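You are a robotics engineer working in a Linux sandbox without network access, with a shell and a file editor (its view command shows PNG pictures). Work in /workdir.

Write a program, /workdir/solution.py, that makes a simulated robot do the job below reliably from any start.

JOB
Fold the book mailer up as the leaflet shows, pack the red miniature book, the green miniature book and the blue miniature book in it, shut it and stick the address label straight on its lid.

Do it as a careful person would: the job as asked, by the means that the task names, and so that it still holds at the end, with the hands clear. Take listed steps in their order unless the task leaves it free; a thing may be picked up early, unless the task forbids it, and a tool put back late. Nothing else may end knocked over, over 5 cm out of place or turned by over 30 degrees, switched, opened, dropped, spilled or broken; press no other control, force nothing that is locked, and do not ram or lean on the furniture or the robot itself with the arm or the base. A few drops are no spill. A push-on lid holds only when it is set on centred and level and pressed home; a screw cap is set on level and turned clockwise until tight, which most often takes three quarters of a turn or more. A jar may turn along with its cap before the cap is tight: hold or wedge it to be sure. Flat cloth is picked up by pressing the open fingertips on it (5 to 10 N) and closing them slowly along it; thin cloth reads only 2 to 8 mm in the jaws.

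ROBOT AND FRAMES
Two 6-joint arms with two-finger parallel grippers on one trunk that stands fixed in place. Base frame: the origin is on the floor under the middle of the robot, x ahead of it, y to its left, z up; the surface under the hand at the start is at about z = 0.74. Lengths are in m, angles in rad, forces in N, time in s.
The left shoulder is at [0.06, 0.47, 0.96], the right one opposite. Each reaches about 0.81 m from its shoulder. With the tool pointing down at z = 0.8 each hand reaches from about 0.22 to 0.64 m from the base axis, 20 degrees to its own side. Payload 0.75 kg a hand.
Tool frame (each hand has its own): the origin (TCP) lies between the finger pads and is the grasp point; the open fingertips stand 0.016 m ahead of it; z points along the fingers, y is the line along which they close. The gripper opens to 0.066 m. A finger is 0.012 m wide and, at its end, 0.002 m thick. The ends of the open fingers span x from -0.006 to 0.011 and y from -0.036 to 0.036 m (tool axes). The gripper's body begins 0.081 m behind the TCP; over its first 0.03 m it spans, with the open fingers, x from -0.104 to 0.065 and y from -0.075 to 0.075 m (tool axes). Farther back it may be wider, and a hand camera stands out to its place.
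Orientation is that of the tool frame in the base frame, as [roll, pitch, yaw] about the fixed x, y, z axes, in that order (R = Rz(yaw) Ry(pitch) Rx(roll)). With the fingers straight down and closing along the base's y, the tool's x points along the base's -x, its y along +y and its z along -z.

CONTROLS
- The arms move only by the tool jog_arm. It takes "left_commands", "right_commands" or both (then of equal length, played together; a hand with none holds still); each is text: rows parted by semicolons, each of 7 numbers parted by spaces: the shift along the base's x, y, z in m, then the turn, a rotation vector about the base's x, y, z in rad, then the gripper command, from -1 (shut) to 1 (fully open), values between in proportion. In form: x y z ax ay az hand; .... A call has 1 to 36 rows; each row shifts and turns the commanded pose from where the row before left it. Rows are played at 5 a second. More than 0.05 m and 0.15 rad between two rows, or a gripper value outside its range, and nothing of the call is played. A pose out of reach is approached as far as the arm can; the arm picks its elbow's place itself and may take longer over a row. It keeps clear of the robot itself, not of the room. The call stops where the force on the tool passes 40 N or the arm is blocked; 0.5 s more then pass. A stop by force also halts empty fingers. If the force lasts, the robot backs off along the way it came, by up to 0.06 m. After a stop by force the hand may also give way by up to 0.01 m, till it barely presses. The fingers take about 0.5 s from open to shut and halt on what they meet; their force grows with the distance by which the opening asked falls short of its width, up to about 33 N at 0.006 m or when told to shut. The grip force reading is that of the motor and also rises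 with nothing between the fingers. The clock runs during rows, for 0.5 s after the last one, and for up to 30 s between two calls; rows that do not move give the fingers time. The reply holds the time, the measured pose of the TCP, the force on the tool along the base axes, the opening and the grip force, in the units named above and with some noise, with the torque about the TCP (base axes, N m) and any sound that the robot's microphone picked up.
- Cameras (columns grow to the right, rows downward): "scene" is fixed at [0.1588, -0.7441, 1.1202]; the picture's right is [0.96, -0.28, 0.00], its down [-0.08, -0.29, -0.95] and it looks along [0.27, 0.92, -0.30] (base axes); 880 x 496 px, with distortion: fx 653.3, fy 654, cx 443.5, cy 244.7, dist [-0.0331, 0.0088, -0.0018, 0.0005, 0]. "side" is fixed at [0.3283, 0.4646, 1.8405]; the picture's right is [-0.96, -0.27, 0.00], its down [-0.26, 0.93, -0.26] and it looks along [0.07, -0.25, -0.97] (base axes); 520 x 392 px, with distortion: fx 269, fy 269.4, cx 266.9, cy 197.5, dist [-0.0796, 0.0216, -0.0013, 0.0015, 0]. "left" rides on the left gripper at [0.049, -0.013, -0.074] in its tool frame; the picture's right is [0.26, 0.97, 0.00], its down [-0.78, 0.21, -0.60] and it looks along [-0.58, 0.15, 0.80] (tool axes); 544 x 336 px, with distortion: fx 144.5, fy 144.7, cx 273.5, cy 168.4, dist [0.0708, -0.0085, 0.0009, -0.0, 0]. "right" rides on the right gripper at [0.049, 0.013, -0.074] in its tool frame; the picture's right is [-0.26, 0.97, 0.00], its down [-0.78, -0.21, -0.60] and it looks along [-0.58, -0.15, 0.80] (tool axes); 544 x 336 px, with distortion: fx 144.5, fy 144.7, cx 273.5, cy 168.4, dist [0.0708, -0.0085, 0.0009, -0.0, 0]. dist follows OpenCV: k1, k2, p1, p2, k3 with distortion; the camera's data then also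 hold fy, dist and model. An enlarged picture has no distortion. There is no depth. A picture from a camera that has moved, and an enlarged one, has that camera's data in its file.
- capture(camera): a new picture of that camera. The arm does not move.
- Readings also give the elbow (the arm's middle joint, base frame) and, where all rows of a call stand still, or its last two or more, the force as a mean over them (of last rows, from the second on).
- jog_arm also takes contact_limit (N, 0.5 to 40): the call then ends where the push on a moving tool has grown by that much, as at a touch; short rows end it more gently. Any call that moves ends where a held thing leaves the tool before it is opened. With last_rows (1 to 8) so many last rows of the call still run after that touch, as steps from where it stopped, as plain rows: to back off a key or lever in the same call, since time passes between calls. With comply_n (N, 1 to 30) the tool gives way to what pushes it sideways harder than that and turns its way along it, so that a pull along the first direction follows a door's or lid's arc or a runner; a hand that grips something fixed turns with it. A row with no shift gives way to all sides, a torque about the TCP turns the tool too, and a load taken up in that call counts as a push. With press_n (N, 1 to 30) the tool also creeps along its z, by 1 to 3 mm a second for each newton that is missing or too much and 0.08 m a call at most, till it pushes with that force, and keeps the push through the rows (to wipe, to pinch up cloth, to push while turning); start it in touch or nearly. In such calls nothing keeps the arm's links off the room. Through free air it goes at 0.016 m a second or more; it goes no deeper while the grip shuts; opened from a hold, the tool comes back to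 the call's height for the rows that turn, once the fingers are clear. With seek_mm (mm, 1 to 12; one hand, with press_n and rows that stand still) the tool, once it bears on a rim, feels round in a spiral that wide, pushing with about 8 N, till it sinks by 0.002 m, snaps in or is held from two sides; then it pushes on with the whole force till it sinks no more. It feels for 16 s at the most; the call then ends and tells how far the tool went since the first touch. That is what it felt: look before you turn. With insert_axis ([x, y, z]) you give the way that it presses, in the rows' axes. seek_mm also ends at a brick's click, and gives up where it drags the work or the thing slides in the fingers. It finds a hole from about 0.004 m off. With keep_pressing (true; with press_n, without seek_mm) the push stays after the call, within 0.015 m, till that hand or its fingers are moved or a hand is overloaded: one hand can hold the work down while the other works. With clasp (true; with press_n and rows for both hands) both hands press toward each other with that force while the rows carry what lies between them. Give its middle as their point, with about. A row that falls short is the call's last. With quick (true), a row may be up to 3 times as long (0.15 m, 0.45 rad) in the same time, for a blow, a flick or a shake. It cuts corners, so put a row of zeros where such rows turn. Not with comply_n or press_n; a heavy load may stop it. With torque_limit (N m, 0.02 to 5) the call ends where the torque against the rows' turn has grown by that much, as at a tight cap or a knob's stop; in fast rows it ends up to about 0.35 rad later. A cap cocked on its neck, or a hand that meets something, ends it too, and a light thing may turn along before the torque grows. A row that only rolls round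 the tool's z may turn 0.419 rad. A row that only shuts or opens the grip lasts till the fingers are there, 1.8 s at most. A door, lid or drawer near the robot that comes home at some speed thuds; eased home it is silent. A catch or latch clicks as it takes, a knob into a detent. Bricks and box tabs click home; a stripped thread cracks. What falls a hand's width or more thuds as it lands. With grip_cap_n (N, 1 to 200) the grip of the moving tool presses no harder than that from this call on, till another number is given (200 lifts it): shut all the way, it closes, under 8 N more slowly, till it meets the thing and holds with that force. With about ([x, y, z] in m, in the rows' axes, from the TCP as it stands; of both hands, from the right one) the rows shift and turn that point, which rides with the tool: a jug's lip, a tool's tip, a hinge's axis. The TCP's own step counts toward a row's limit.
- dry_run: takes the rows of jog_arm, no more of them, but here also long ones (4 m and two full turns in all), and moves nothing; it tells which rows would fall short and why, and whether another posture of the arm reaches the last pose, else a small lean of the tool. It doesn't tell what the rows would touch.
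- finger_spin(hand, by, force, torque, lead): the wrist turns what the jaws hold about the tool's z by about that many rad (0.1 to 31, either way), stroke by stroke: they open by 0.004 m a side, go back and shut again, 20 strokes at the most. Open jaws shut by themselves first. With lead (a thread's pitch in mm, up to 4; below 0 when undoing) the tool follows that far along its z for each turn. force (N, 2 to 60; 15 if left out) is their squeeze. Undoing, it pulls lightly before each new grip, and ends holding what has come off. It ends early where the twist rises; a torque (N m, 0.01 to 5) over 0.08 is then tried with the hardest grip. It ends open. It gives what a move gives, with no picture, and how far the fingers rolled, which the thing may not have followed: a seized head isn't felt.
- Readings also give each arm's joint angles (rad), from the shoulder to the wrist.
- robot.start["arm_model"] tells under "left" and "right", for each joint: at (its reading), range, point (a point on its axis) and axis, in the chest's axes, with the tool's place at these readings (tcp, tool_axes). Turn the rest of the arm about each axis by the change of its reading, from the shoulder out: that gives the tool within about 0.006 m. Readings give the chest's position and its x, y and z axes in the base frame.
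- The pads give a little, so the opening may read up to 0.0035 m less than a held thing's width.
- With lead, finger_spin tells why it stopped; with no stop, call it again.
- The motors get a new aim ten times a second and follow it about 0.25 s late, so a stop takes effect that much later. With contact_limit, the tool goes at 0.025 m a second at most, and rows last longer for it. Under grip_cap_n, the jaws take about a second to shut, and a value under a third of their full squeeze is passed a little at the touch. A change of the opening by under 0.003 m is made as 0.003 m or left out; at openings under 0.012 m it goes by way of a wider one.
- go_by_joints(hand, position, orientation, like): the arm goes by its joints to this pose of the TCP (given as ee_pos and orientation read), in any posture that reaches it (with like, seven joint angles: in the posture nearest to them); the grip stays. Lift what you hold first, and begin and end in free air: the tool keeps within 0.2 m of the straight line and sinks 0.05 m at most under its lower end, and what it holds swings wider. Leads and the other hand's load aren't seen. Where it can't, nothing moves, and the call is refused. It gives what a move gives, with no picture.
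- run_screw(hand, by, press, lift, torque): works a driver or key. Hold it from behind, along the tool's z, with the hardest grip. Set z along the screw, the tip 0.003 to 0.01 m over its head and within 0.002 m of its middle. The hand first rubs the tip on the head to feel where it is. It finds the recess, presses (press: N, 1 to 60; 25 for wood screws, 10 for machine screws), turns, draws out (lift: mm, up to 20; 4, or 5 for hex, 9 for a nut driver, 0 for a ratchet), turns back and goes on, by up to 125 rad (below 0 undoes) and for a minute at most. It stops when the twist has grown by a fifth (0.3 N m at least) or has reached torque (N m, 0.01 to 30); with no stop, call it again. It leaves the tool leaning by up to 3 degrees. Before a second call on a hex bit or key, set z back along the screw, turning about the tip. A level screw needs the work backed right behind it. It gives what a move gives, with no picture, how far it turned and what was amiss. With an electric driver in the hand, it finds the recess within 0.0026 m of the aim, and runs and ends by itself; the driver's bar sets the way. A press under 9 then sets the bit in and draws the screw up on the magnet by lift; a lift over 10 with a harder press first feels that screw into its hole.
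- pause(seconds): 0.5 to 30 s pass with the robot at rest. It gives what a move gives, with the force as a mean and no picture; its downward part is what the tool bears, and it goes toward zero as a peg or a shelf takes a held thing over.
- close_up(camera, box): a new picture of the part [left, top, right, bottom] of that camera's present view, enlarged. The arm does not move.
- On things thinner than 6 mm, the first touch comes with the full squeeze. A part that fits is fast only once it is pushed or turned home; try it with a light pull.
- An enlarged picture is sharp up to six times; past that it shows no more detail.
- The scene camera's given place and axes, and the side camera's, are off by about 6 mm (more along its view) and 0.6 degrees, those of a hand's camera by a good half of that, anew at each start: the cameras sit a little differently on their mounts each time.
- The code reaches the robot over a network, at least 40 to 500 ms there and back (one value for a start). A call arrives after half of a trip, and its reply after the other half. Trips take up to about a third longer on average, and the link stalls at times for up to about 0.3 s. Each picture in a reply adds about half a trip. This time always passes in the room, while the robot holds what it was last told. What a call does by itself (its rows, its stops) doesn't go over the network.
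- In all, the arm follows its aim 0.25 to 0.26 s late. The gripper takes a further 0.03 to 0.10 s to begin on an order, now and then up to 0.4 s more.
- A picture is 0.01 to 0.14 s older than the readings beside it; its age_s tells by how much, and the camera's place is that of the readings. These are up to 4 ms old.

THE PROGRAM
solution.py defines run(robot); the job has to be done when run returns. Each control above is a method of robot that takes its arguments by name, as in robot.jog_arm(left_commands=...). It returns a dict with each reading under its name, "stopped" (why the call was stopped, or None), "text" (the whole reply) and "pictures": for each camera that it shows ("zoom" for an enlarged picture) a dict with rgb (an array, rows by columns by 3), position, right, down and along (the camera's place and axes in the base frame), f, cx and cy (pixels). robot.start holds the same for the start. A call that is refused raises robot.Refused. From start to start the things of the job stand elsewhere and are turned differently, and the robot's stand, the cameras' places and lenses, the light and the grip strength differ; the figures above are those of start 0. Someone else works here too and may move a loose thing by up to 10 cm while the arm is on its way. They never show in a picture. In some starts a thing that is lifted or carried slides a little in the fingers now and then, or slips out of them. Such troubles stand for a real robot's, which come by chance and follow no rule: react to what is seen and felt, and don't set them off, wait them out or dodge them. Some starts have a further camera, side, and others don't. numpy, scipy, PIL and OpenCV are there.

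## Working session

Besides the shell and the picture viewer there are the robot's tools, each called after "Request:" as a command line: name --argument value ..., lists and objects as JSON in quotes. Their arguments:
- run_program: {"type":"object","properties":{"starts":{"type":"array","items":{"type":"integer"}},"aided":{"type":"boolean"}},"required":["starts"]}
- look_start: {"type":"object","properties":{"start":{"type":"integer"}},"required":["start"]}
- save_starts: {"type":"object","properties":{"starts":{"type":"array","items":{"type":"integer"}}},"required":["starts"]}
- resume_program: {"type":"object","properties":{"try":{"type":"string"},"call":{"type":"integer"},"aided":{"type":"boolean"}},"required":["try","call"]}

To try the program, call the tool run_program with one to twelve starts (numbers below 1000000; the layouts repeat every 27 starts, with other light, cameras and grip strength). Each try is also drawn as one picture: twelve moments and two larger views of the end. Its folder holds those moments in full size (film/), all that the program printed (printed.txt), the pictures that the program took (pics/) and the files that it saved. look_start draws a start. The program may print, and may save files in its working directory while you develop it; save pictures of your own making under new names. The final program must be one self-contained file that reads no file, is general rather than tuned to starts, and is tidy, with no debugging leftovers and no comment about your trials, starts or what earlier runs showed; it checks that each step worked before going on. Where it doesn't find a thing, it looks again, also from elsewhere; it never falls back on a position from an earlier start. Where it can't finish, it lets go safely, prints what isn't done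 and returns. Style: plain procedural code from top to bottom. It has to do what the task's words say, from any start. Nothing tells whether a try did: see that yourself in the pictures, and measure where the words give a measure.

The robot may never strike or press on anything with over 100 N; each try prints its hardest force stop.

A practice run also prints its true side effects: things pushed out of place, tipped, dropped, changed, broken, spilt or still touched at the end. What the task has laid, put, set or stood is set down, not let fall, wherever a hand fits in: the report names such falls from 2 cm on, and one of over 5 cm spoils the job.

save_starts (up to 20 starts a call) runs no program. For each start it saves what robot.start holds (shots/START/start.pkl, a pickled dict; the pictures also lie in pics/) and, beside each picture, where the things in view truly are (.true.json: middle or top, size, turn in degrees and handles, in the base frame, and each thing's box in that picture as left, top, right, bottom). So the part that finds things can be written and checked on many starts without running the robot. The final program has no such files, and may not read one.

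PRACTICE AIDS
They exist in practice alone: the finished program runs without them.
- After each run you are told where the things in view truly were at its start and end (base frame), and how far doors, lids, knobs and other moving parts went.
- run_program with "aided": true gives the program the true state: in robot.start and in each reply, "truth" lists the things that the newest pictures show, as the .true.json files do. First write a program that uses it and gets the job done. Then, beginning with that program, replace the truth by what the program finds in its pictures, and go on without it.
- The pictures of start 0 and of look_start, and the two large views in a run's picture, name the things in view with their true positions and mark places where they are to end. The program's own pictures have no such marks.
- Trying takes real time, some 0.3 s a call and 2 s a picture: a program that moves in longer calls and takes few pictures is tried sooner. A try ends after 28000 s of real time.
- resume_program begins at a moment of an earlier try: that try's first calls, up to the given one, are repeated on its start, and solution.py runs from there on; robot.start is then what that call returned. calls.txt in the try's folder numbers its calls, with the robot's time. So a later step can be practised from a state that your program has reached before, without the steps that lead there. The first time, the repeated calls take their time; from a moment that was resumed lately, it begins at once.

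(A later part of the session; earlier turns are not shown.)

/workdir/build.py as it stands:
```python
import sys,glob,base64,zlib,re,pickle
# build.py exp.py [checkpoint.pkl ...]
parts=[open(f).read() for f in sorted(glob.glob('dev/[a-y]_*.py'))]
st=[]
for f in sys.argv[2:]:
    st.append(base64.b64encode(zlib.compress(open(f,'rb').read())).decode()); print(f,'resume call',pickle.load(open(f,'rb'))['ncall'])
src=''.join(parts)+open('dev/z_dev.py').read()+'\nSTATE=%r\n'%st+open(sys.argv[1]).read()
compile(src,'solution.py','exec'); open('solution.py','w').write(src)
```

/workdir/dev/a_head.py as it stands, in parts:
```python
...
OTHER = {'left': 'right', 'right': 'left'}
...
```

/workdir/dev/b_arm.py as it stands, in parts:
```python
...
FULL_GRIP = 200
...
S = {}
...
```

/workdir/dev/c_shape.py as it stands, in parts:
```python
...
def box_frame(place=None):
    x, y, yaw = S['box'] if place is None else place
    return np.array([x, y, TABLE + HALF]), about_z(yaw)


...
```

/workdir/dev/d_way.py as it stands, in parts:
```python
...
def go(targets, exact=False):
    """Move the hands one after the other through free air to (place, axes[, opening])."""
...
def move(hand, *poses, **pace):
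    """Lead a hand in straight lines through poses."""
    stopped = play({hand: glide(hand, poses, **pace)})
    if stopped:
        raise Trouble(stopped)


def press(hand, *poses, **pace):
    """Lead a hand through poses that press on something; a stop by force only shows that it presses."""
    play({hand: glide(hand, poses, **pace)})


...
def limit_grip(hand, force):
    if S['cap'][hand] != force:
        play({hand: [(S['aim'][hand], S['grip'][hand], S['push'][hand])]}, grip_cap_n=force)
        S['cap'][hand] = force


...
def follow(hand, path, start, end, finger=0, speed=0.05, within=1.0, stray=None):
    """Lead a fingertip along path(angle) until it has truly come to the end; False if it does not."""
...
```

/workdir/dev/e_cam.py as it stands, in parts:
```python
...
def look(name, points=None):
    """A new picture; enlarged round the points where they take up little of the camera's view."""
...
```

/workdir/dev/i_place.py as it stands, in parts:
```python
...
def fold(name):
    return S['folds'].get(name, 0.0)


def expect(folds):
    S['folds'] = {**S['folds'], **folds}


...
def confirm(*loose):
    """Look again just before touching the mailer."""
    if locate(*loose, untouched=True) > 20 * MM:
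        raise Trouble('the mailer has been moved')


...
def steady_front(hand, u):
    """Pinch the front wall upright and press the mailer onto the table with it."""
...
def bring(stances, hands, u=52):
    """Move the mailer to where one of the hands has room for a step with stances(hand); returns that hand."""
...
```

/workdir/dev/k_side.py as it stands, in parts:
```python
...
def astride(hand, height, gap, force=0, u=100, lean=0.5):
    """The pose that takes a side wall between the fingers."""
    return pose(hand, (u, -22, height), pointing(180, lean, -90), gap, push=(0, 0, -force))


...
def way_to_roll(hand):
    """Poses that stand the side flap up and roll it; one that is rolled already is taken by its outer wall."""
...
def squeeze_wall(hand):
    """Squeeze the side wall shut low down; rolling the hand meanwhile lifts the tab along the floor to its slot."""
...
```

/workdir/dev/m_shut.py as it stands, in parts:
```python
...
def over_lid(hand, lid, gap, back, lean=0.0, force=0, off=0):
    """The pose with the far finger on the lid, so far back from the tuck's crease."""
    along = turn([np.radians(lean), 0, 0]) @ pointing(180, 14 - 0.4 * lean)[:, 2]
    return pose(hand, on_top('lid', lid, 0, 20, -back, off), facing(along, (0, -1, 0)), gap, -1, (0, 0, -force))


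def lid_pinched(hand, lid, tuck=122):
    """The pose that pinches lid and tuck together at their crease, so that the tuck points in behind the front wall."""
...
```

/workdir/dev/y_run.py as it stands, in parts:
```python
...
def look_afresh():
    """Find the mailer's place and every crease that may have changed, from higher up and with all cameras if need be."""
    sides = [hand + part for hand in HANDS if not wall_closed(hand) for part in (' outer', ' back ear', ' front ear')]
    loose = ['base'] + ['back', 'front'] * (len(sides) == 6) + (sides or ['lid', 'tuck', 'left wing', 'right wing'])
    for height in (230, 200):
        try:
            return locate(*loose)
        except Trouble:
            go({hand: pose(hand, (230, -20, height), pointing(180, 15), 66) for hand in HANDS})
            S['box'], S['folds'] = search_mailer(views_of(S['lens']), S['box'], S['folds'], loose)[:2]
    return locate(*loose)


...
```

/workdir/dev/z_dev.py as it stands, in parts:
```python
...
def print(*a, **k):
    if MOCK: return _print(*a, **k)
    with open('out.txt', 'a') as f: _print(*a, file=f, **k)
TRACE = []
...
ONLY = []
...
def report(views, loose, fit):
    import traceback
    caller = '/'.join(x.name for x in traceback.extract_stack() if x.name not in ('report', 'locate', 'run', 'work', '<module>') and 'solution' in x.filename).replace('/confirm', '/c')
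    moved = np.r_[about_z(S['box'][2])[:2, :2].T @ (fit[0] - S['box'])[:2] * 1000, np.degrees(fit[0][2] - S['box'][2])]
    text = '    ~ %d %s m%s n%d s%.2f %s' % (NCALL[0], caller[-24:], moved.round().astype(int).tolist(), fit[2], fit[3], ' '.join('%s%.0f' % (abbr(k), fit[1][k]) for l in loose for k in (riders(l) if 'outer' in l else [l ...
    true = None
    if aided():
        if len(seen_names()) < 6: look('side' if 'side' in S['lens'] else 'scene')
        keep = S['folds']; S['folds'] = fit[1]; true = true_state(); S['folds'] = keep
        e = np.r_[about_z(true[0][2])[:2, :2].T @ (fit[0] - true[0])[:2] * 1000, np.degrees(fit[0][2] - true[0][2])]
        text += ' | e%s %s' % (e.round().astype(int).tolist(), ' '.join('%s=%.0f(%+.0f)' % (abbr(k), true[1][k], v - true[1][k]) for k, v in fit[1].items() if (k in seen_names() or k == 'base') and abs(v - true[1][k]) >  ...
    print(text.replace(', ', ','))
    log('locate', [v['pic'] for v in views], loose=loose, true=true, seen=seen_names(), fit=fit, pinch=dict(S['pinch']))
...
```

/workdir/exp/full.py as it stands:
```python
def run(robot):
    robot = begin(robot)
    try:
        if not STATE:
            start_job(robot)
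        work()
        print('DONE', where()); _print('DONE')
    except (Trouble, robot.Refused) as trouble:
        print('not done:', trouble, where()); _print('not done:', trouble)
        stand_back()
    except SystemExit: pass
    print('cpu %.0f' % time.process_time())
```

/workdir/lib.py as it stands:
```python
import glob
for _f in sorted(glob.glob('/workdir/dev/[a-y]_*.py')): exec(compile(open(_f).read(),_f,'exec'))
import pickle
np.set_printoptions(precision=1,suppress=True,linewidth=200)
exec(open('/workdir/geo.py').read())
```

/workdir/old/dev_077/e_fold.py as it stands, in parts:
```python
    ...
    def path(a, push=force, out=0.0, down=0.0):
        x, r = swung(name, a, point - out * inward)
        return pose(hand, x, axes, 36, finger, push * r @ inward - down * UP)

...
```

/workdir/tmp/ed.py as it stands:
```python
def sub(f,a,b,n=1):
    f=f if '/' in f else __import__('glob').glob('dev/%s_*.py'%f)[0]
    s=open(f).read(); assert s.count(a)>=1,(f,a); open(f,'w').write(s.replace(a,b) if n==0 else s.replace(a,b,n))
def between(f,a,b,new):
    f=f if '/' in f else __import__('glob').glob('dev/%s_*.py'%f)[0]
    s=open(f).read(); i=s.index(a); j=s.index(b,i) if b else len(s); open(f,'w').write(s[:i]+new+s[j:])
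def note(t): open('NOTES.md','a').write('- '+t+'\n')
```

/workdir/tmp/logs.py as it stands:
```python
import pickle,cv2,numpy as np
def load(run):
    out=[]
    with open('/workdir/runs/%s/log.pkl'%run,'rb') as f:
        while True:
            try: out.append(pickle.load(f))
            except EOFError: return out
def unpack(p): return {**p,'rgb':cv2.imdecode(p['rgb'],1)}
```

```bash
cd /workdir && sed -n 48,72p runs/089_start9/out.txt | cut -c1-170; cat > tmp/q.py <<'E'
import sys; sys.path.insert(0,'tmp')
from logs import *
L=load('089_start9')
print([(i,e['call']) for i,e in enumerate(L) if 270<e['call']<370])
L=load('089_start6')
ims=[unpack(p)['rgb'][...,::-1] for i in (1,39) for p in L[i]['pics']]
cv2.imwrite('tmp/b.png',np.hstack([cv2.resize(i,(544,336)) for i in ims]))
E
python3 tmp/q.py
```

```text
>> fold the right back ear in [255, 455s] 339,62,-84 B87 F92 LW-11 RBE-12 RFE-39 RW4
   plan ear_stances right 20 [390. 170. -90.]
    ~ 261 ing/carry/steady_front/c m[0,1,0] n209 s0.77  | e[0,0,0] 
    ~ 268 fold_ear/bring m[1,-2,-1] n217 s0.77 tilt-1 | e[0,0,0] 
   plan ear_stances right 14 None
    ~ 274 fold_ear/pinch_flap/c m[1,0,0] n64 s0.80  | e[0,0,0] 
    ~ 280 fold_ear m[0,-2,-1] n233 s0.79 RBE101 B90 RW8 | e[0,0,0] 
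>> fold the right front ear in [280, 506s] 386,168,-92 B90 F92 LW-11 RBE101 RFE-39 RW8
   plan ear_stances right 20 [390. 170. -90.]
    ~ 284 fold_ear/bring m[2,-4,-1] n232 s0.81 tilt-0 | e[1,-1,0] 
   plan ear_stances right 13 None
    ~ 287 fold_ear/pinch_flap/c m[-2,1,0] n103 s0.90  | e[-2,0,1] 
    ~ 293 fold_ear m[-2,4,2] n209 s0.84 RFE102 B90 RW9 | e[0,0,0] 
>> raise the right wall [293, 536s] 390,173,-89 B90 F91 LW-11 RBE101 RFE102 RW9
   plan raise_stances right 22 None
    ~ 296 raise_flap/c m[-1,1,0] n127 s0.90  | e[-1,1,0] 
    ~ 304 raise_flap m[-8,6,3] n159 s0.78 RO45 RT25 RI-1 | e[-1,1,-1] 
>> roll the right wall in [304, 561s] 397,181,-86 B89 F91 LW-12 RBE101 RFE101 RO45 RT25 RW9
   plan roll_stances right 21 [350. 110. -90.]
    ~ 308 roll_flap/bring m[3,-1,-1] n181 s0.77 tilt-0 | e[1,1,-1] 
   plan roll_stances right 24 None
    ~ 311 roll_flap/c m[1,0,0] n117 s0.81  | e[2,1,0] RW=87(-78)
   squeezed 9.6
   TEXT 320 ['heard: click']
    ~ 333 roll_flap m[0,-1,0] n304 s0.64 RO94 RT90 RI90 B88 | e[0,0,0] RW=89(-80)
[(33, 274), (34, 280), (35, 284), (36, 287), (37, 293), (38, 296), (39, 304), (40, 308), (41, 311), (42, 333), (43, 339), (44, 345), (45, 351), (46, 354), (47, 367)]
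```

View /workdir/tmp/b.png

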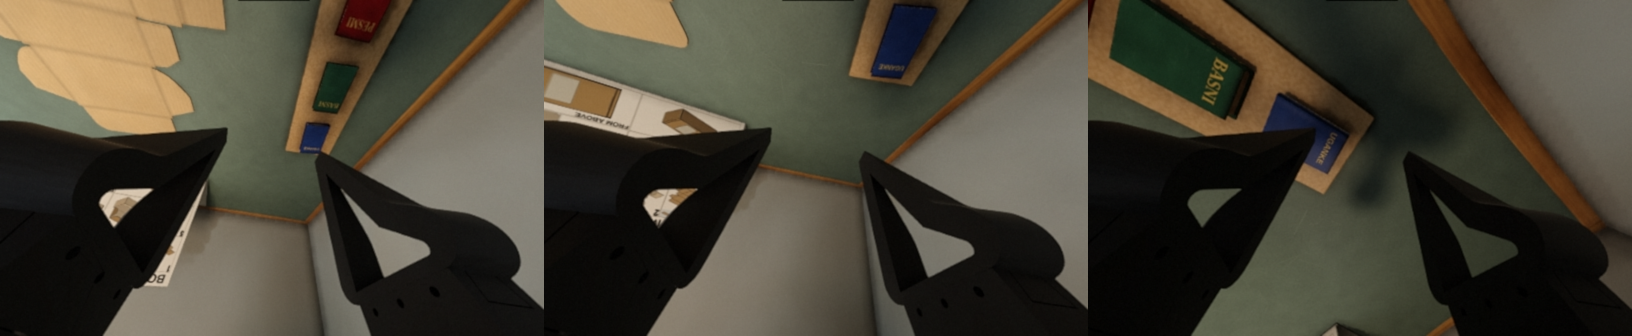

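```bash
cd /workdir && python3 tmp/ev.py 089_start9 39 40 41 && sed -n '304,312p' runs/089_start9/calls.txt
```

```text
39 raise_flap                 g [ 7 -6 -4] e [-0.6  1.1 -0.7] 159 0.78 LI-8 LO-6 LT+7 1s
40 roll_flap/bring            g [-2  2  1] e [ 2.2  0.8 -0.8] 183 0.78 LI-8 LT+7 0s
41 roll_flap/c                g [ 1  1 -1] e [ 2.4  1.1 -0.3] 116 0.81 LI-8 LT+7 RW-78 0s
304 561.8 s close_up
305 565.2 s jog_arm
306 568.0 s jog_arm
307 568.2 s capture
308 568.5 s close_up
309 573.3 s jog_arm
310 573.5 s capture
311 573.9 s capture
312 576.6 s jog_arm
```

View /workdir/tmp/a.png

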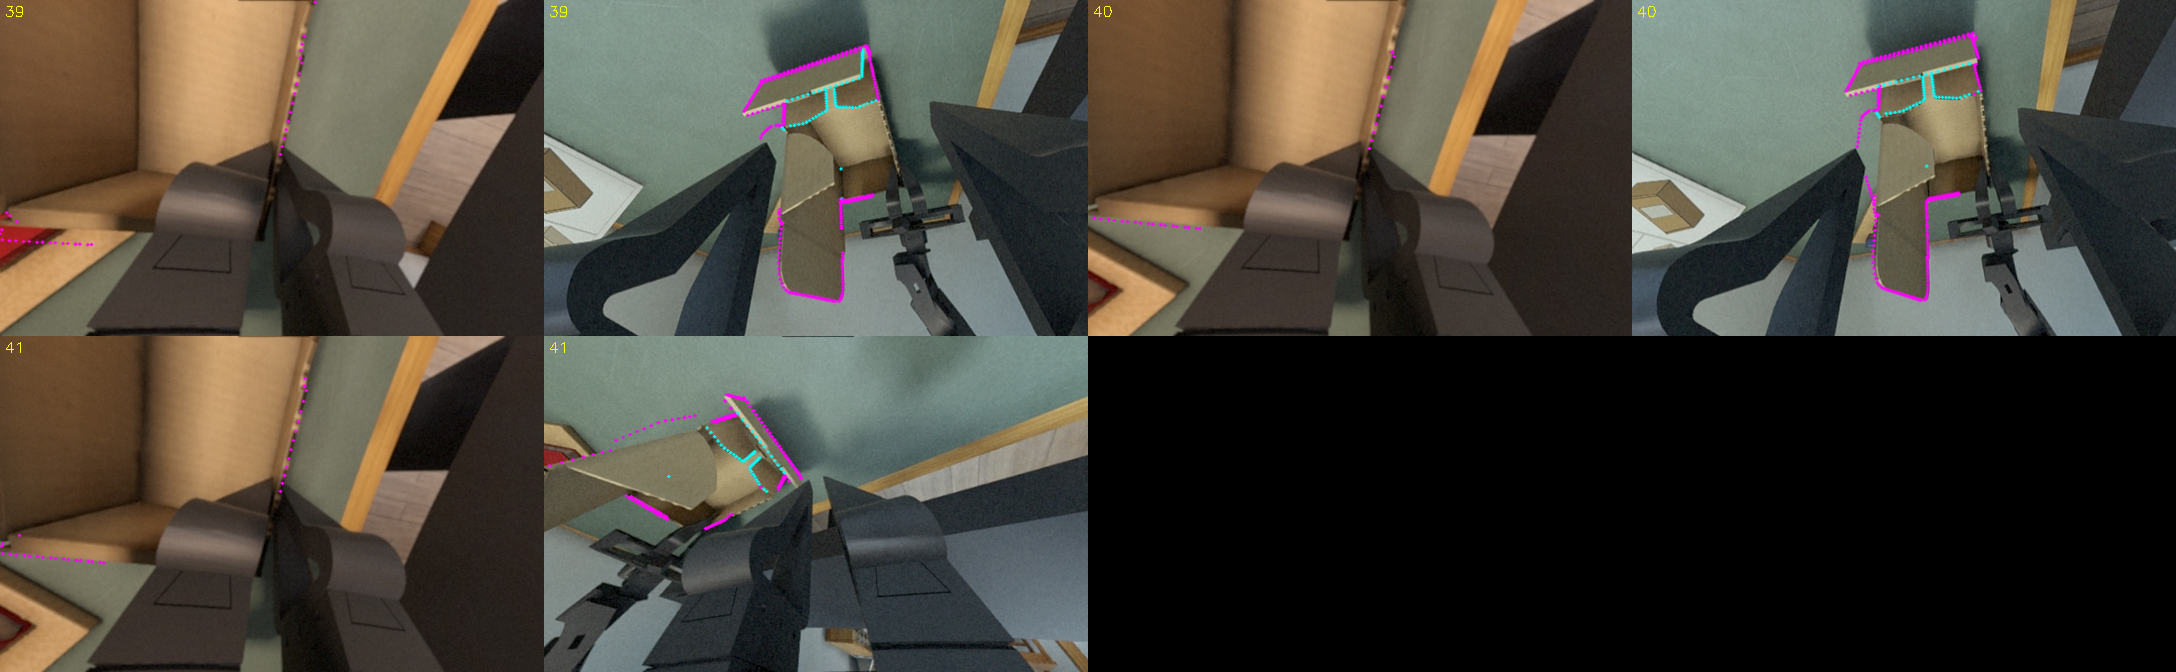

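```bash
cd /workdir && cat > tmp/q.py <<'E'
import sys,glob; sys.path.insert(0,'tmp')
from logs import *
for run in sorted(glob.glob('runs/08[5689]_*')):
    try: L=load(run[5:])
    except Exception: continue
    out=[];last={}
    for e in L:
        if e['kind']!='locate' or not e.get('true'): continue
        if 'pack' in e['caller']: break
        for w in ('left wing','right wing'):
            if w in e['seen']:
                a=round(e['true'][1][w])
                if abs(a-last.get(w,0))>2: out.append('%s%d@%s(B%d)'%(w[0].upper(),a,e['caller'].replace('/confirm','/c')[-18:],e['true'][1]['back'])); last[w]=a
    print(run[5:],' '.join(out))
E
python3 tmp/q.py; sed -n 28,46p runs/089_start4/out.txt | cut -c1-190
```

```text
085_start0 L8@ise_back/lift_wing(B0) L-16@_front/crease_back(B78)
085_start1 L10@ise_back/lift_wing(B0) L-15@_front/crease_back(B72)
085_start3 L9@ise_back/lift_wing(B0) L6@_front/crease_back(B81) R-16@_front/crease_back(B81)
085_start7 R9@ise_back/lift_wing(B0) L-16@_front/crease_back(B87) R13@_front/crease_back(B87)
085_start9 L9@ise_back/lift_wing(B0) L-17@_front/crease_back(B76)
086_start7 L-15@steady_front/c(B83) R13@steady_front/c(B83)
088_start0 L9@ise_back/lift_wing(B0) L-17@_front/crease_back(B83)
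088_start1 L8@ise_back/lift_wing(B0) L-15@_front/crease_back(B74)
088_start2 L9@ise_back/lift_wing(B0) R-19@_front/crease_back(B78)
088_start3 L9@ise_back/lift_wing(B0) R-17@_front/crease_back(B81)
088_start7 R6@ise_back/lift_wing(B0) R11@ise_back/lift_wing(B0) L-17@_front/crease_back(B74) R8@_front/crease_back(B74) R85@roll_flap/c(B88)
088_start9 L8@ise_back/lift_wing(B0) L-18@_front/crease_back(B82)
089_start1 L9@ise_back/lift_wing(B0) L-16@_front/crease_back(B76)
089_start4 R7@ise_back/lift_wing(B0) R-17@_front/crease_back(B78)
089_start5 L8@ise_back/lift_wing(B0) L-17@_front/crease_back(B79)
089_start6 L8@ise_back/lift_wing(B0) L-17@_front/crease_back(B88) R12@_front/crease_back(B88) R85@roll_flap/c(B88) R88@roll_flap(B87)
089_start7 R7@ise_back/lift_wing(B0) L-16@_front/crease_back(B74) R12@roll_flap/c(B88)
089_start9 L10@ise_back/lift_wing(B0) L-16@_front/crease_back(B87) R11@_front/crease_back(B87) R87@roll_flap/c(B88)
>> raise the left wall [179, 307s] 420,-4,-97 B90 F90 LBE96 LFE100 LW8 RBE-22 RFE-41 RW-12
   plan raise_stances left 34 None
    ~ 182 raise_flap/c m[0,1,0] n126 s0.81  | e[0,0,0] LW=1(+7)
    ~ 190 raise_flap m[3,4,0] n103 s0.55 LO43 LT26 LI0 | e[0,1,0] LW=1(+7)
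>> roll the left wall in [190, 331s] 425,-8,-97 B88 F89 LBE97 LFE100 LO43 LT26 LW8 RBE-22 RFE-41 RW-12
   plan roll_stances left 27 [420. -10. -90.]
    ~ 195 roll_flap/bring m[2,0,0] n102 s0.49 tilt1 | e[0,0,0] LW=1(+7)
   plan roll_stances left 27 None
    ~ 198 roll_flap/c m[0,0,0] n48 s0.48  | e[-1,1,0] LT=32(-6)
   squeezed 9.0
    ~ 220 roll_flap m[-3,0,1] n314 s0.56 LO51 LT89 LI90 B87 | e[0,0,0] LT=38(+51) LI=68(+22)
>> roll the left wall in #2 [220, 384s] 420,-9,-90 B87 F90 LBE90 LFE90 LI90 LO51 LT89 LW6 RBE-22 RFE-38 RW-13
   plan roll_stances left 13 None
    ~ 226 roll_flap/steady_front/c m[0,-2,1] n196 s0.59  | e[-1,-2,1] 
    ~ 231 roll_flap/c m[0,1,-1] n99 s0.51  | e[-1,0,0] LT=38(+51) LI=68(+22)
   squeezed 9.0
    ~ 253 roll_flap m[-1,-4,2] n375 s0.60 LO51 LT89 LI90 B85 | e[0,-2,1] LT=38(+51) LI=71(+19)
>> roll the left wall in #3 [253, 446s] 414,-7,-87 B85 F92 LBE90 LFE90 LI90 LO51 LT89 RBE-22 RFE-38 RW-13
   plan roll_stances left 18 None
```

```bash
cd /workdir && python3 - <<'E'
exec(open('tmp/ed.py').read())
note("run089: start7 DONE (first whole job). Fails: lid (tuck outside, s1 s5); holder on top strip slides (s1); wing at +11 (holder's camera drags it in crease_back) gets folded by the rising side flap -> need bend_wing step; red mask hull catches table rim (s6); park unreachable at yaw -56 (s9); left roll top stuck at 75 (s4)")
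E
cat > exp/t.py <<'E'
E
cat exp/full.py > exp/t.py; cat >> exp/t.py <<'E'
ONLY[:] = ['lid', 'tuck', 'back', 'front', 'left wing', 'right wing']
STOP = lambda name, n: n > 1 or 'label' in name
_shut = shut_lid
def shut_lid(hand):
    go({hand: over_lid(hand, fold('lid'), 44, -48, off=4)}, True)
    confirm('lid')
    TRACE[:] = ['side', 'tuck']
    lid = fold('lid')
    move(hand, over_lid(hand, lid, 44, -48, off=4), over_lid(hand, lid, 44, 3, off=3), over_lid(hand, lid + 2, 44, 20), speed=0.04)
    move(hand, over_lid(hand, lid + 6, 36, 22), *[lid_pinched(hand, lid + 10)] * 2, speed=0.03)
    o, B = box_frame(); around = o + np.array([[0.12, 0, 0], [-0.12, 0, 0.2], [0, 0.12, 0], [0, -0.12, 0.2]])
    pics = []
    for a, b in [(lid + 10, 30), (30, 45), (45, 55), (55, 65), (65, 75)]:
        follow(hand, lambda angle: lid_pinched(hand, angle), a, b, -1, within=4)
        pics.append(look('scene', around)['rgb'])
    press(hand, *[over_lid(hand, *x) for x in [(75, 37, 33, 19, 2), (76, 44, 33, 12, 2), (76, 44, 33, 12, 2), (77, 54, 32, 8, 2)]], spin=0.25)
    pics.append(look('scene', around)['rgb'])
    cv2.imwrite('seq.png', np.vstack([np.hstack([cv2.resize(p, (600, 338)) for p in pics[k:k + 3]]) for k in (0, 3)])[..., ::-1])
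    move(hand, over_lid(hand, 78, 66, 30, 6, 2), over_lid(hand, 90, 66, 28, 6, 3), speed=0.04)
    press(hand, *[over_lid(hand, 90, 66, 28, 6, 14)] * 2)
    expect({'lid': 90, 'tuck': 90})
    TRACE[:] = []
E
python3 build.py exp/t.py runs/089_start5/ck_462.pkl
```

```text
runs/089_start5/ck_462.pkl resume call 462
```

Request:
resume_program --try "089_start5" --call 462 --aided true

```text
start 5: the program ran to its end; ended at 994 s after 89 calls; force stops 0; side effects: none; picture: runs/090_start5/film.png
truly, at the start (base frame, m): book mailer middle [0.307, 0.048, 0.741], turned -121.0 degrees; miniature book middle [0.54, 0.433, 0.76], turned 91.0 degrees; book mailer inside top [0.311, 0.046, 0.743], turned -121.0 degrees; miniature book middle [0.432, 0.426, 0.76], turned 94.0 degrees; miniature book middle [0.324, 0.42, 0.76], turned 97.0 degrees; address label middle [0.324, -0.312, 0.815], turned -63.0 degrees; book mailer right outer wall middle [0.238, -0.068, 0.741], turned to -0.0 degrees (shut 90.0, open 0.0); book mailer back wall middle [0.379, 0.006, 0.741], turned to -0.0 degrees (shut 90.0, open 0.0); book mailer front wall middle [0.236, 0.09, 0.741], turned to 0.0 degrees (shut 90.0, open 0.0); book mailer right back ear middle [0.315, -0.099, 0.741], turned to 0.0 degrees (shut 90.0, open 0.0); book mailer right front ear middle [0.175, -0.016, 0.741], turned to -0.0 degrees (shut 90.0, open 0.0); book mailer right wall top middle [0.221, -0.098, 0.741], turned to -0.0 degrees (shut 90.0, open 0.0); book board middle [0.432, 0.426, 0.746], turned 94.0 degrees; book mailer right inner wall middle [0.203, -0.127, 0.741], turned to -0.0 degrees (shut 90.0, open 0.0); book mailer lid middle [0.449, -0.036, 0.741], turned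 to -0.0 degrees (shut 90.0, open 0.0); book mailer right lid wing middle [0.39, -0.135, 0.741], turned to 0.0 degrees (shut 90.0, open 0.0)
truly, at the end (base frame, m): book mailer middle [0.365, 0.097, 0.741], turned -92.0 degrees; miniature book middle [0.366, 0.033, 0.751], turned -91.0 degrees; book mailer inside top [0.369, 0.096, 0.743], turned -92.0 degrees; miniature book middle [0.374, 0.152, 0.751], turned -98.0 degrees; miniature book middle [0.369, 0.092, 0.751], turned -91.0 degrees; address label middle [0.324, -0.312, 0.815], turned -63.0 degrees; book mailer left lid wing middle [0.398, 0.19, 0.855], turned to 83.9 degrees (shut 90.0, open 0.0); book mailer right lid wing middle [0.393, 0.004, 0.855], turned to 90.9 degrees (shut 90.0, open 0.0); book mailer left wall top middle [0.368, 0.197, 0.804], turned to 94.5 degrees (shut 90.0, open 0.0); book mailer right wall top middle [0.362, -0.004, 0.805], turned to 87.0 degrees (shut 90.0, open 0.0); book mailer left outer wall middle [0.368, 0.2, 0.773], turned to 89.6 degrees (shut 90.0, open 0.0); book mailer right outer wall middle [0.362, -0.007, 0.773], turned to 89.6 degrees (shut 90.0, open 0.0); book mailer left front ear middle [0.339, 0.197, 0.772], turned to 89.5 degrees (shut 90.0, open 0.0); book mailer right inner wall middle [0.363, 0.0, 0.774], turned to 92.4 degrees (shut 90.0, open 0.0); book mailer left inner wall middle [0.368, 0.193, 0.773], turned to 84.8 degrees (shut 90.0, open 0.0); book mailer left back ear middle [0.397, 0.196, 0.772], turned to 89.4 degrees (shut 90.0, open 0.0)
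truly, parts that move: book mailer right outer wall turns from 90 (shut) to 0 (open) degrees: -0 at the start, -0 to 90.5 on the way, 89.6 at the end; book mailer back wall turns from 90 (shut) to 0 (open) degrees: -0 at the start, -0 to 91.9 on the way, 89.4 at the end; book mailer front wall turns from 90 (shut) to 0 (open) degrees: 0 at the start, 0 to 160 on the way, 89.9 at the end; book mailer right back ear turns from 90 (shut) to 0 (open) degrees: 0 at the start, -50.9 to 172 on the way, 89.9 at the end; book mailer right front ear turns from 90 (shut) to 0 (open) degrees: -0 at the start, -74.1 to 172 on the way, 90 at the end; book mailer right wall top turns from 90 (shut) to 0 (open) degrees: -0 at the start, -0.4 to 98.8 on the way, 87 at the end; book mailer right inner wall turns from 90 (shut) to 0 (open) degrees: -0 at the start, -0 to 110.7 on the way, 92.4 at the end; book mailer lid turns from 90 (shut) to 0 (open) degrees: -0 at the start, -14 to 9.8 on the way, -1.3 at the end
```

```bash
cd /workdir; cut -c1-220 runs/090_start5/out.txt; ls runs/090_start5
```

```text
>> shut the lid [462, 867s] 363,97,-90 B90 F89 LW94 RW102
   plan lid_stances left 14 None
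    ~ 465 close_lid/set_wing/c m[-1,1,0] n282 s0.73  | e[0,-3,0] 
    ~ 474 close_lid/press_wall/c m[1,0,0] n250 s0.58  | e[0,-3,-1] 
   on wall [102.5  -5.2  63.5]
    ~ 485 close_lid/crease_tuck/c m[0,2,0] n118 s0.49  | e[1,0,0] 
    ~ 491 close_lid/crease_tuck m[0,0,-1] n224 s0.54 T48 L-0 | e[0,-2,0] 
    ~ 497 close_lid/set_wing/c m[0,1,0] n139 s0.52  | e[1,-2,0] 
    ~ 508 close_lid/shut_lid/c m[0,3,0] n166 s0.57 L3 | e[0,0,0] 
  509 shut_lid:2394 box 0,0,-0 B88 F90 LW84 L-6 RW91 T109 | l [18, 35, 162] g43.8 F[-2, 6, 19]
  511 shut_lid:2395 box 0,0,-0 B88 F90 LW84 RW91 T108 | l [18, 31, 162] g28.8 F[-2, 6, 14]
  513 shut_lid:2399 box 0,1,-0 B89 F90 LW84 L10 RW91 T122 | l [18, 14, 157] g28.8 F[1, 4, 21]
  515 shut_lid:2399 box 0,1,-0 B89 F90 LW84 RW91 T69 | l [15, -21, 109] g25.8 F[-9, 5, -2]
  518 shut_lid:2399 box 0,1,-0 B89 F90 LW84 RW91 T58 | l [17, -13, 117] g25.8 F[-11, 8, -3]
  521 shut_lid:2399 box 0,1,-0 B89 F90 LW84 RW91 T58 | l [18, -21, 104] g25.8 F[-5, 4, 1]
  524 shut_lid:2399 box 0,1,-0 B89 F90 LW84 RW91 T58 | l [16, -26, 94] g28.8 F[-1, 1, 4]
  527 shut_lid:2399 box 0,1,-0 B89 F90 LW84 RW91 T49 | l [16, -26, 80] g31.8 F[-2, 0, 4]
  532 shut_lid:2401 box 0,1,-0 B88 F90 LW90 L-4 RW91 T49 | l [19, -42, 76] g54.0 F[-1, -1, -8]
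  537 shut_lid:2404 box 0,1,-0 B89 F90 LW90 RW91 T49 | l [18, -54, 63] g66.0 F[-2, 1, 4]
  541 shut_lid:2405 box 0,1,-0 B89 F90 LW90 RW91 T49 | l [23, -58, 52] g66.0 F[-1, 1, 2]
    ~ 551 close_lid m[-1,-5,0] n283 s0.61 L2 T90 | e[-1,-5,0] 
>> shut the lid #2 [551, 992s] 365,97,-91 B88 F92 LW90 RW92 T90
cpu 8
calls.txt
ck_462.pkl
ck_551.pkl
film
film.png
log.pkl
out.txt
pics
printed.txt
seq.png
solution.py
```

View /workdir/runs/090_start5/seq.png

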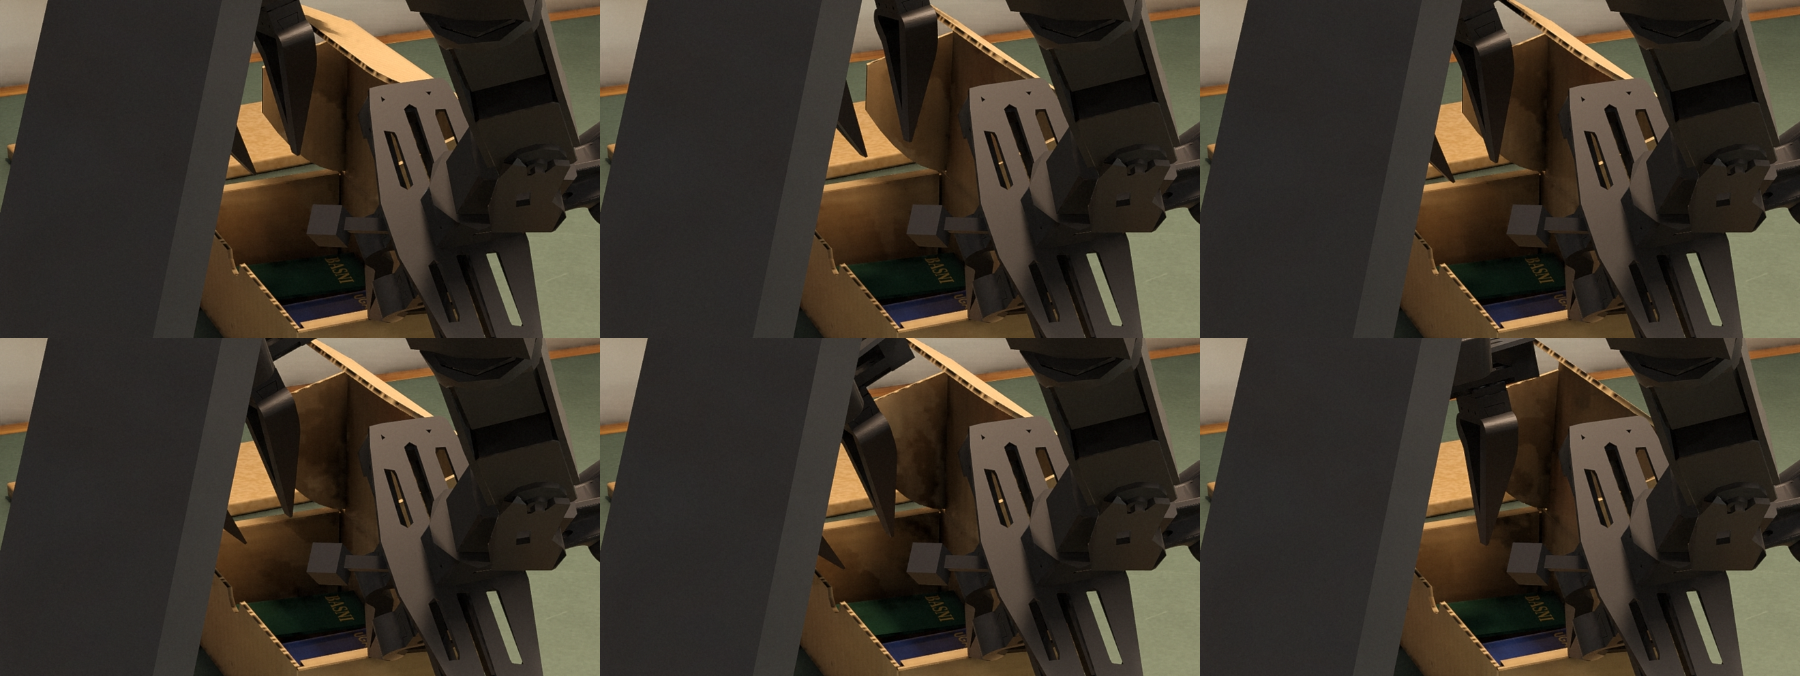

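```bash
cd /workdir && python3 - <<'E'
exec(open('tmp/ed.py').read())
note("run090: lid failure = near finger sticks on tuck, pushes lid back 7deg, far finger lands ON the tuck -> near finger must follow tuck's arc (d=32), far finger 13mm behind, check height. press_wall aim 98.5.")
E
cat exp/full.py > exp/t.py; cat >> exp/t.py <<'E'
ONLY[:] = ['left', 'back', 'front']
STOP = lambda name, n: n > 1 or 'right' in name
_w = way_to_roll
_sq = squeeze_wall
_move = move
def move(hand, *poses, **pace):
    if TRACE and len(poses) > 3 and pace.get('speed') == 0.04:
        for p in poses: _move(hand, p, **pace)
    else: _move(hand, *poses, **pace)
_confirm = confirm
def confirm(*a):
    _confirm(*a); TRACE[:] = ['side', 'left top', 'left inner', 'left back ear', 'left front ear', 'back']
E
python3 build.py exp/t.py runs/089_start4/ck_190.pkl; grep -n "def colours" -A22 dev/e_cam.py; grep -n "def find_shape" -A32 dev/*.py | cut -d- -f3- | head -40
```

```text
runs/089_start4/ck_190.pkl resume call 190
55:def colours(pic, blur=0.7):
56-    """Brightness, and how much redder and how much less blue than the bare table each pixel is."""
57-    red, green, blue = cv2.split(cv2.GaussianBlur(pic['rgb'].astype('f4'), (0, 0), blur))
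58-    warm, yellow = S['tint'].get(pic['camera'], (0, 0))
59-    return np.maximum(red, np.maximum(green, blue)), (red - green) / (red + green + 10) - warm, (green - blue) / (green + blue + 10) - yellow
60-
61-
62-def card_or_table(pic):
63-    """For each pixel: 1 for card, -1 for the table, 0 where it is too dark or too colourful to tell."""
64-    bright, warm, yellow = colours(pic, 1.0)
65-    sure = np.clip((bright - 30) / 25, 0, 1) * np.clip((0.22 - yellow) / 0.05, 0, 1) * np.clip((0.2 - np.abs(warm - 0.05)) / 0.04, 0, 1)
66-    return np.clip((warm - CARD_WARMER / 2) / 0.03, -1, 1) * sure
67-
68-
69-def arm_depth(pic):
70-    """For each pixel, the distance to the arms, where they are in view."""
71-    height, width = pic['rgb'].shape[:2]
72-    grid = np.stack(np.meshgrid(np.arange(1.5, width, 4), np.arange(1.5, height, 4)), -1)
73-    p, R = camera_pose(pic)
74-    middles, radii = [], []
75-    for hand in HANDS:
76-        count = 2 * len(FINGER_BALLS) if hand == pic['camera'] else None
77-        for column, values in zip((middles, radii), balls(hand, pic['q'][hand], pic['gap'][hand])):
dev/e_cam.py:130:def find_shape(views, outlines, z, low, high, cell, yaws):
    """Where between two corners flat outlines at a height best match views (picture, likeness): place and score."""
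    radius = int(max(np.linalg.norm(outline, axis=1).max() for outline in outlines) / cell) + 6
    x, y = np.meshgrid(*[np.arange(a - radius * cell, b + (radius + 1) * cell, cell) for a, b in zip(low, high)])
    total = sum(sample_at(pic, likeness, np.dstack([x, y, np.full_like(x, z)])) for pic, likeness in views).astype('f4')
    best = (-np.inf, None)
    for yaw in yaws:
        shape = np.zeros((2 * radius + 1,) * 2, 'u1')
        for outline in outlines:
            corners = outline @ about_z(yaw)[:2, :2].T / cell + radius
            cv2.fillPoly(shape, [np.round(corners * 16).astype('i4')], 1, shift=4)
        template = (2.0 * shape - cv2.dilate(shape, np.ones((11, 11)))) / shape.sum()
        _, score, _, at = cv2.minMaxLoc(cv2.matchTemplate(total, template.astype('f4'), cv2.TM_CCORR))
        if score > best[0]:
            best = (score, np.array([x[0, at[0] + radius], y[at[1] + radius, 0], yaw]))
    return best[1], best[0]


def edge_profile(image, x, across, span):
    """The image's values along lines across an edge, in half-pixel steps."""
    steps = np.arange(-span, span + 0.1, 0.5)
    return sample(image, x[:, None] + steps[:, None] * across[:, None], np.nan)


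def strongest(strength, span):
    """For each line of edge strengths: where the peak lies, in pixels from the middle, and its height."""
    rows, i = np.arange(len(strength)), strength[:, 1:-1].argmax(1) + 1
    a, b, c = strength[rows, i - 1], strength[rows, i], strength[rows, i + 1]
    return (i + np.clip(0.5 * (a - c) / (a - 2 * b + c - 1e-6), -1, 1)) / 2 - span, b


def outline_drop(pic, x, across, span):
    """How sharply card gives way to table along lines across an edge."""
```

Request:
resume_program --try "089_start4" --call 190 --aided true

```text
start 4: the program ran to its end; ended at 406 s after 90 calls; force stops 0; side effects: none; picture: runs/091_start4/film.png
truly, at the start (base frame, m): book mailer middle [0.381, -0.025, 0.741], turned -89.0 degrees; miniature book middle [0.544, 0.475, 0.76], turned -153.0 degrees; book mailer inside top [0.385, -0.025, 0.743], turned -89.0 degrees; miniature book middle [0.597, 0.381, 0.76], turned -150.0 degrees; miniature book middle [0.651, 0.287, 0.76], turned -147.0 degrees; address label middle [0.383, -0.333, 0.815], turned -123.0 degrees; book mailer front wall middle [0.298, -0.027, 0.741], turned to 0.0 degrees (shut 90.0, open 0.0); book mailer right front ear middle [0.302, -0.149, 0.741], turned to -0.0 degrees (shut 90.0, open 0.0); book mailer right outer wall middle [0.384, -0.16, 0.741], turned to -0.0 degrees (shut 90.0, open 0.0); book mailer back wall middle [0.464, -0.024, 0.741], turned to -0.0 degrees (shut 90.0, open 0.0); book mailer right wall top middle [0.384, -0.195, 0.741], turned to -0.0 degrees (shut 90.0, open 0.0); book mailer left front ear middle [0.297, 0.096, 0.741], turned to -0.0 degrees (shut 90.0, open 0.0); book mailer right back ear middle [0.465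, -0.146, 0.741], turned to 0.0 degrees (shut 90.0, open 0.0); book mailer left outer wall middle [0.379, 0.11, 0.741], turned to -0.0 degrees (shut 90.0, open 0.0); book mailer right inner wall middle [0.385, -0.229, 0.741], turned to -0.0 degrees (shut 90.0, open 0.0); book mailer left inner wall middle [0.378, 0.179, 0.741], turned to -0.0 degrees (shut 90.0, open 0.0)
truly, at the end (base frame, m): book mailer middle [0.42, -0.011, 0.741], turned -90.0 degrees; miniature book middle [0.544, 0.475, 0.76], turned -153.0 degrees; book mailer inside top [0.424, -0.011, 0.743], turned -90.0 degrees; miniature book middle [0.597, 0.381, 0.76], turned -150.0 degrees; miniature book middle [0.651, 0.287, 0.76], turned -147.0 degrees; address label middle [0.383, -0.333, 0.815], turned -123.0 degrees; book mailer left lid wing middle [0.473, 0.104, 0.854], turned to 1.1 degrees (shut 90.0, open 0.0); book mailer right lid wing middle [0.482, -0.125, 0.854], turned to -17.2 degrees (shut 90.0, open 0.0); book mailer left wall top middle [0.419, 0.089, 0.804], turned to 94.5 degrees (shut 90.0, open 0.0); book mailer right front ear middle [0.355, -0.129, 0.772], turned to -40.2 degrees (shut 90.0, open 0.0); book mailer left outer wall middle [0.419, 0.092, 0.773], turned to 89.6 degrees (shut 90.0, open 0.0); book mailer right inner wall middle [0.421, -0.215, 0.742], turned to -0.0 degrees (shut 90.0, open 0.0); book mailer left front ear middle [0.39, 0.089, 0.771], turned to 89.6 degrees (shut 90.0, open 0.0); book mailer left inner wall middle [0.419, 0.085, 0.773], turned to 84.8 degrees (shut 90.0, open 0.0); book mailer right wall top middle [0.421, -0.181, 0.742], turned to 0.1 degrees (shut 90.0, open 0.0); book mailer left back ear middle [0.449, 0.089, 0.772],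 turned to 89.6 degrees (shut 90.0, open 0.0)
truly, parts that move: book mailer front wall turns from 90 (shut) to 0 (open) degrees: 0 at the start, 0 to 160.6 on the way, 90.6 at the end; book mailer right front ear turns from 90 (shut) to 0 (open) degrees: -0 at the start, -76.1 to -0 on the way, -40.2 at the end; book mailer right outer wall turns from 90 (shut) to 0 (open) degrees: -0 at the start, -0.1 to 0.8 on the way, 0.3 at the end; book mailer back wall turns from 90 (shut) to 0 (open) degrees: -0 at the start, -0 to 91.2 on the way, 88.6 at the end; book mailer right wall top turns from 90 (shut) to 0 (open) degrees: -0 at the start, -0 to 0.2 on the way, 0.1 at the end; book mailer left front ear turns from 90 (shut) to 0 (open) degrees: -0 at the start, -76.1 to 172 on the way, 89.6 at the end; book mailer right back ear turns from 90 (shut) to 0 (open) degrees: 0 at the start, -53.9 to 0 on the way, -24 at the end; book mailer left outer wall turns from 90 (shut) to 0 (open) degrees: -0 at the start, -0 to 90.7 on the way, 89.6 at the end
```

```bash
cd /workdir; cut -c1-200 runs/091_start4/out.txt
```

```text
>> roll the left wall in [190, 331s] 425,-8,-97 B88 F89 LBE97 LFE100 LO43 LT26 LW8 RBE-22 RFE-41 RW-12
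   plan roll_stances left 27 [420. -10. -90.]
    ~ 195 roll_flap/bring m[2,1,0] n106 s0.55 tilt1 | e[-1,1,0] LW=1(+7)
   plan roll_stances left 27 None
    ~ 198 roll_flap/c/c m[0,0,-1] n53 s0.46  | e[-1,1,0] LT=32(-6)
  199 roll_flap:1665 box 1,-1,0 B87 F91 LBE101 LFE101 LO57 LT37 | l [153, -24, 85] g24.2 F[7, -7, 3]
  201 roll_flap:1666 box 1,-1,0 B87 F91 LBE101 LFE101 LO84 LT45 | l [113, -21, 78] g46.0 F[1, -1, 5]
  203 roll_flap:1666 box 0,-1,0 B87 F91 LBE101 LFE101 LI6 LO86 LT57 | l [107, -20, 71] g55.4 F[7, -6, 4]
  205 roll_flap:1666 box 0,-1,0 B87 F91 LBE101 LFE101 LI8 LO91 LT70 | l [100, -19, 61] g61.2 F[8, -8, 3]
  207 roll_flap:1666 box 0,-1,0 B87 F91 LBE101 LFE101 LI9 LO91 LT92 | l [87, -19, 51] g49.5 F[9, -8, 3]
  209 roll_flap:1666 box 0,-1,0 B87 F91 LBE101 LFE101 LI23 LO91 LT91 | l [82, -19, 45] g46.4 F[8, -8, 4]
  211 roll_flap:1666 box 0,-1,0 B87 F91 LBE96 LFE99 LI33 LO90 LT98 | l [84, -19, 35] g40.6 F[10, -7, 5]
  213 roll_flap:1666 box 1,-0,-0 B87 F91 LBE95 LFE97 LI48 LO90 LT98 | l [88, -19, 30] g32.8 F[13, -8, 6]
  215 roll_flap:1666 box 2,1,-1 B87 F91 LBE94 LFE95 LI56 LO90 LT98 | l [90, -17, 28] g27.7 F[-7, 6, -2]
  217 squeeze_wall:1646 box 2,1,-1 B87 F91 LBE93 LFE95 LI56 LO90 LT98 | l [90, -17, 28] g27.7 F[-6, 5, -2]
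  219 squeeze_wall:1647 box 2,1,-1 B87 F91 LBE94 LFE95 LI60 LO90 LT98 | l [91, -17, 25] g24.2 F[9, -5, 11]
  221 squeeze_wall:1649 box 2,1,-1 B87 F91 LBE94 LFE95 LI67 LO90 LT94 | l [92, -16, 25] g22.6 F[15, -12, 12]
  223 squeeze_wall:1650 box 2,1,-1 B87 F91 LBE90 LFE90 LI110 LO90 LT70 | l [98, -17, 26] g9.4 F[-10, 9, 0]
   squeezed 9.4
  225 squeeze_wall:1654 box 1,1,-0 B87 F91 LBE90 LFE90 LI102 LO90 LT79 | l [99, -18, 25] g8.6 F[13, -9, 9]
  227 roll_flap:1669 box 1,1,-0 B87 F91 LBE90 LFE90 LI101 LO90 LT79 | l [99, -18, 25] g9.0 F[8, -6, 8]
   TEXT 229 ['heard: click']
  229 roll_flap:1671 box 1,1,-0 B88 F91 LBE90 LFE90 LI97 LO90 LT83 | l [100, -18, 10] g9.4 F[-2, 3, 15]
  231 roll_flap:1672 box -1,-2,2 B88 F91 LBE90 LFE90 LI97 LO90 LT83 | l [101, -23, 10] g9.0 F[-4, 3, -12]
  233 roll_flap:1673 box -1,-2,1 B88 F91 LBE89 LFE90 LI97 LO90 LT83 | l [101, -22, 10] g8.2 F[-13, 11, -12]
  235 roll_flap:1674 box -1,-1,1 B88 F91 LBE90 LFE90 LI96 LO90 LT83 | l [101, -23, 14] g26.1 F[0, 0, -6]
  237 roll_flap:1675 box -1,-1,1 B88 F91 LBE90 LFE90 LI96 LO90 LT83 | l [100, -22, 76] g26.1 F[0, 0, -6]
  239 roll_flap:1676 box -1,-1,1 B88 F91 LBE90 LFE90 LI96 LO90 LT83 | l [98, -22, 70] g0.0 F[-2, 1, 4]
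  241 roll_flap:1677 box -1,-1,1 B89 F90 LBE90 LFE90 LI84 LO90 LT95 | l [98, -23, 65] g0.0 F[-6, 5, 23]
  243 roll_flap:1679 box -1,-1,1 B89 F91 LBE90 LFE90 LI85 LO90 LT94 | l [97, -24, 103] g0.0 F[-1, 1, -6]
  245 park:1184 box -1,-1,1 B89 F91 LBE90 LFE90 LI90 LO90 LT90 | l [205, -18, 185] g65.9 F[-6, 10, 0]
  255 park:1182 box -1,-1,1 B89 F91 LBE90 LFE90 LI90 LO90 LT90 | r [51, -50, 31] g39.8 F[-2, 2, 3]
  265 park:1182 box -1,-1,1 B89 F91 LBE90 LFE90 LI90 LO90 LT90 | r [77, -47, 88] g39.8 F[-9, 9, -4]
  275 park:1184 box -1,-1,1 B88 F91 LBE90 LFE90 LI85 LO90 LT94 | r [205, -20, 186] g65.9 F[-5, 7, -2]
    ~ 280 roll_flap m[-1,-2,2] n418 s0.62 LO91 LT90 LI90 B88 | e[0,-1,0] 
>> fold the right back ear in [280, 404s] 420,-11,-89 B88 F90 LW6 RBE-21 RFE-38 RW-13
cpu 6
```

```bash
cd /workdir && python3 - <<'E'
exec(open('tmp/ed.py').read())
note("run091: s4 roll OK when slow. Squeeze at lean +7 leaves top 70; un-leaning to 0 gives 79; drag 83 (click). Testing ratchet: full pinch, lean +7 -> -6")
E
cat exp/full.py > exp/t.py; cat >> exp/t.py <<'E'
ONLY[:] = ['left', 'back', 'front']
STOP = lambda name, n: n > 1 or 'right' in name
def roll_flap(hand):
    holder = OTHER[hand]
    bring(roll_stances, [hand])
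    steady_front(holder, 52)
    go({hand: way_to_roll(hand)[0]})
    confirm()
    way, clicks = way_to_roll(hand), S['clicks']
    move(hand, *way[:3], speed=0.08)
    move(hand, *way[3:], speed=0.04)
    expect({hand + ' ' + name: 90 for name in ('outer', 'top', 'inner', 'back ear', 'front ear')})
    squeeze_wall(hand)
    TRACE[:] = ['side', 'left top', 'left inner', 'back']
    move(hand, astride(hand, 19, 0))
    for k in range(3):
        press(hand, *[astride(hand, 19, 0, 6, lean=-6)] * 2, spin=0.2)
        if S['clicks'] > clicks: break
        limit_grip(hand, 8)
        press(hand, astride(hand, 19, 0, 6, lean=4), astride(hand, 19, 0, 6, lean=4), spin=0.2)
        limit_grip(hand, FULL_GRIP)
    press(hand, *[astride(hand, 19, 0, 0)] * 2, spin=0.2)
    raise SystemExit
E
python3 build.py exp/t.py runs/089_start4/ck_190.pkl
```

```text
runs/089_start4/ck_190.pkl resume call 190
```

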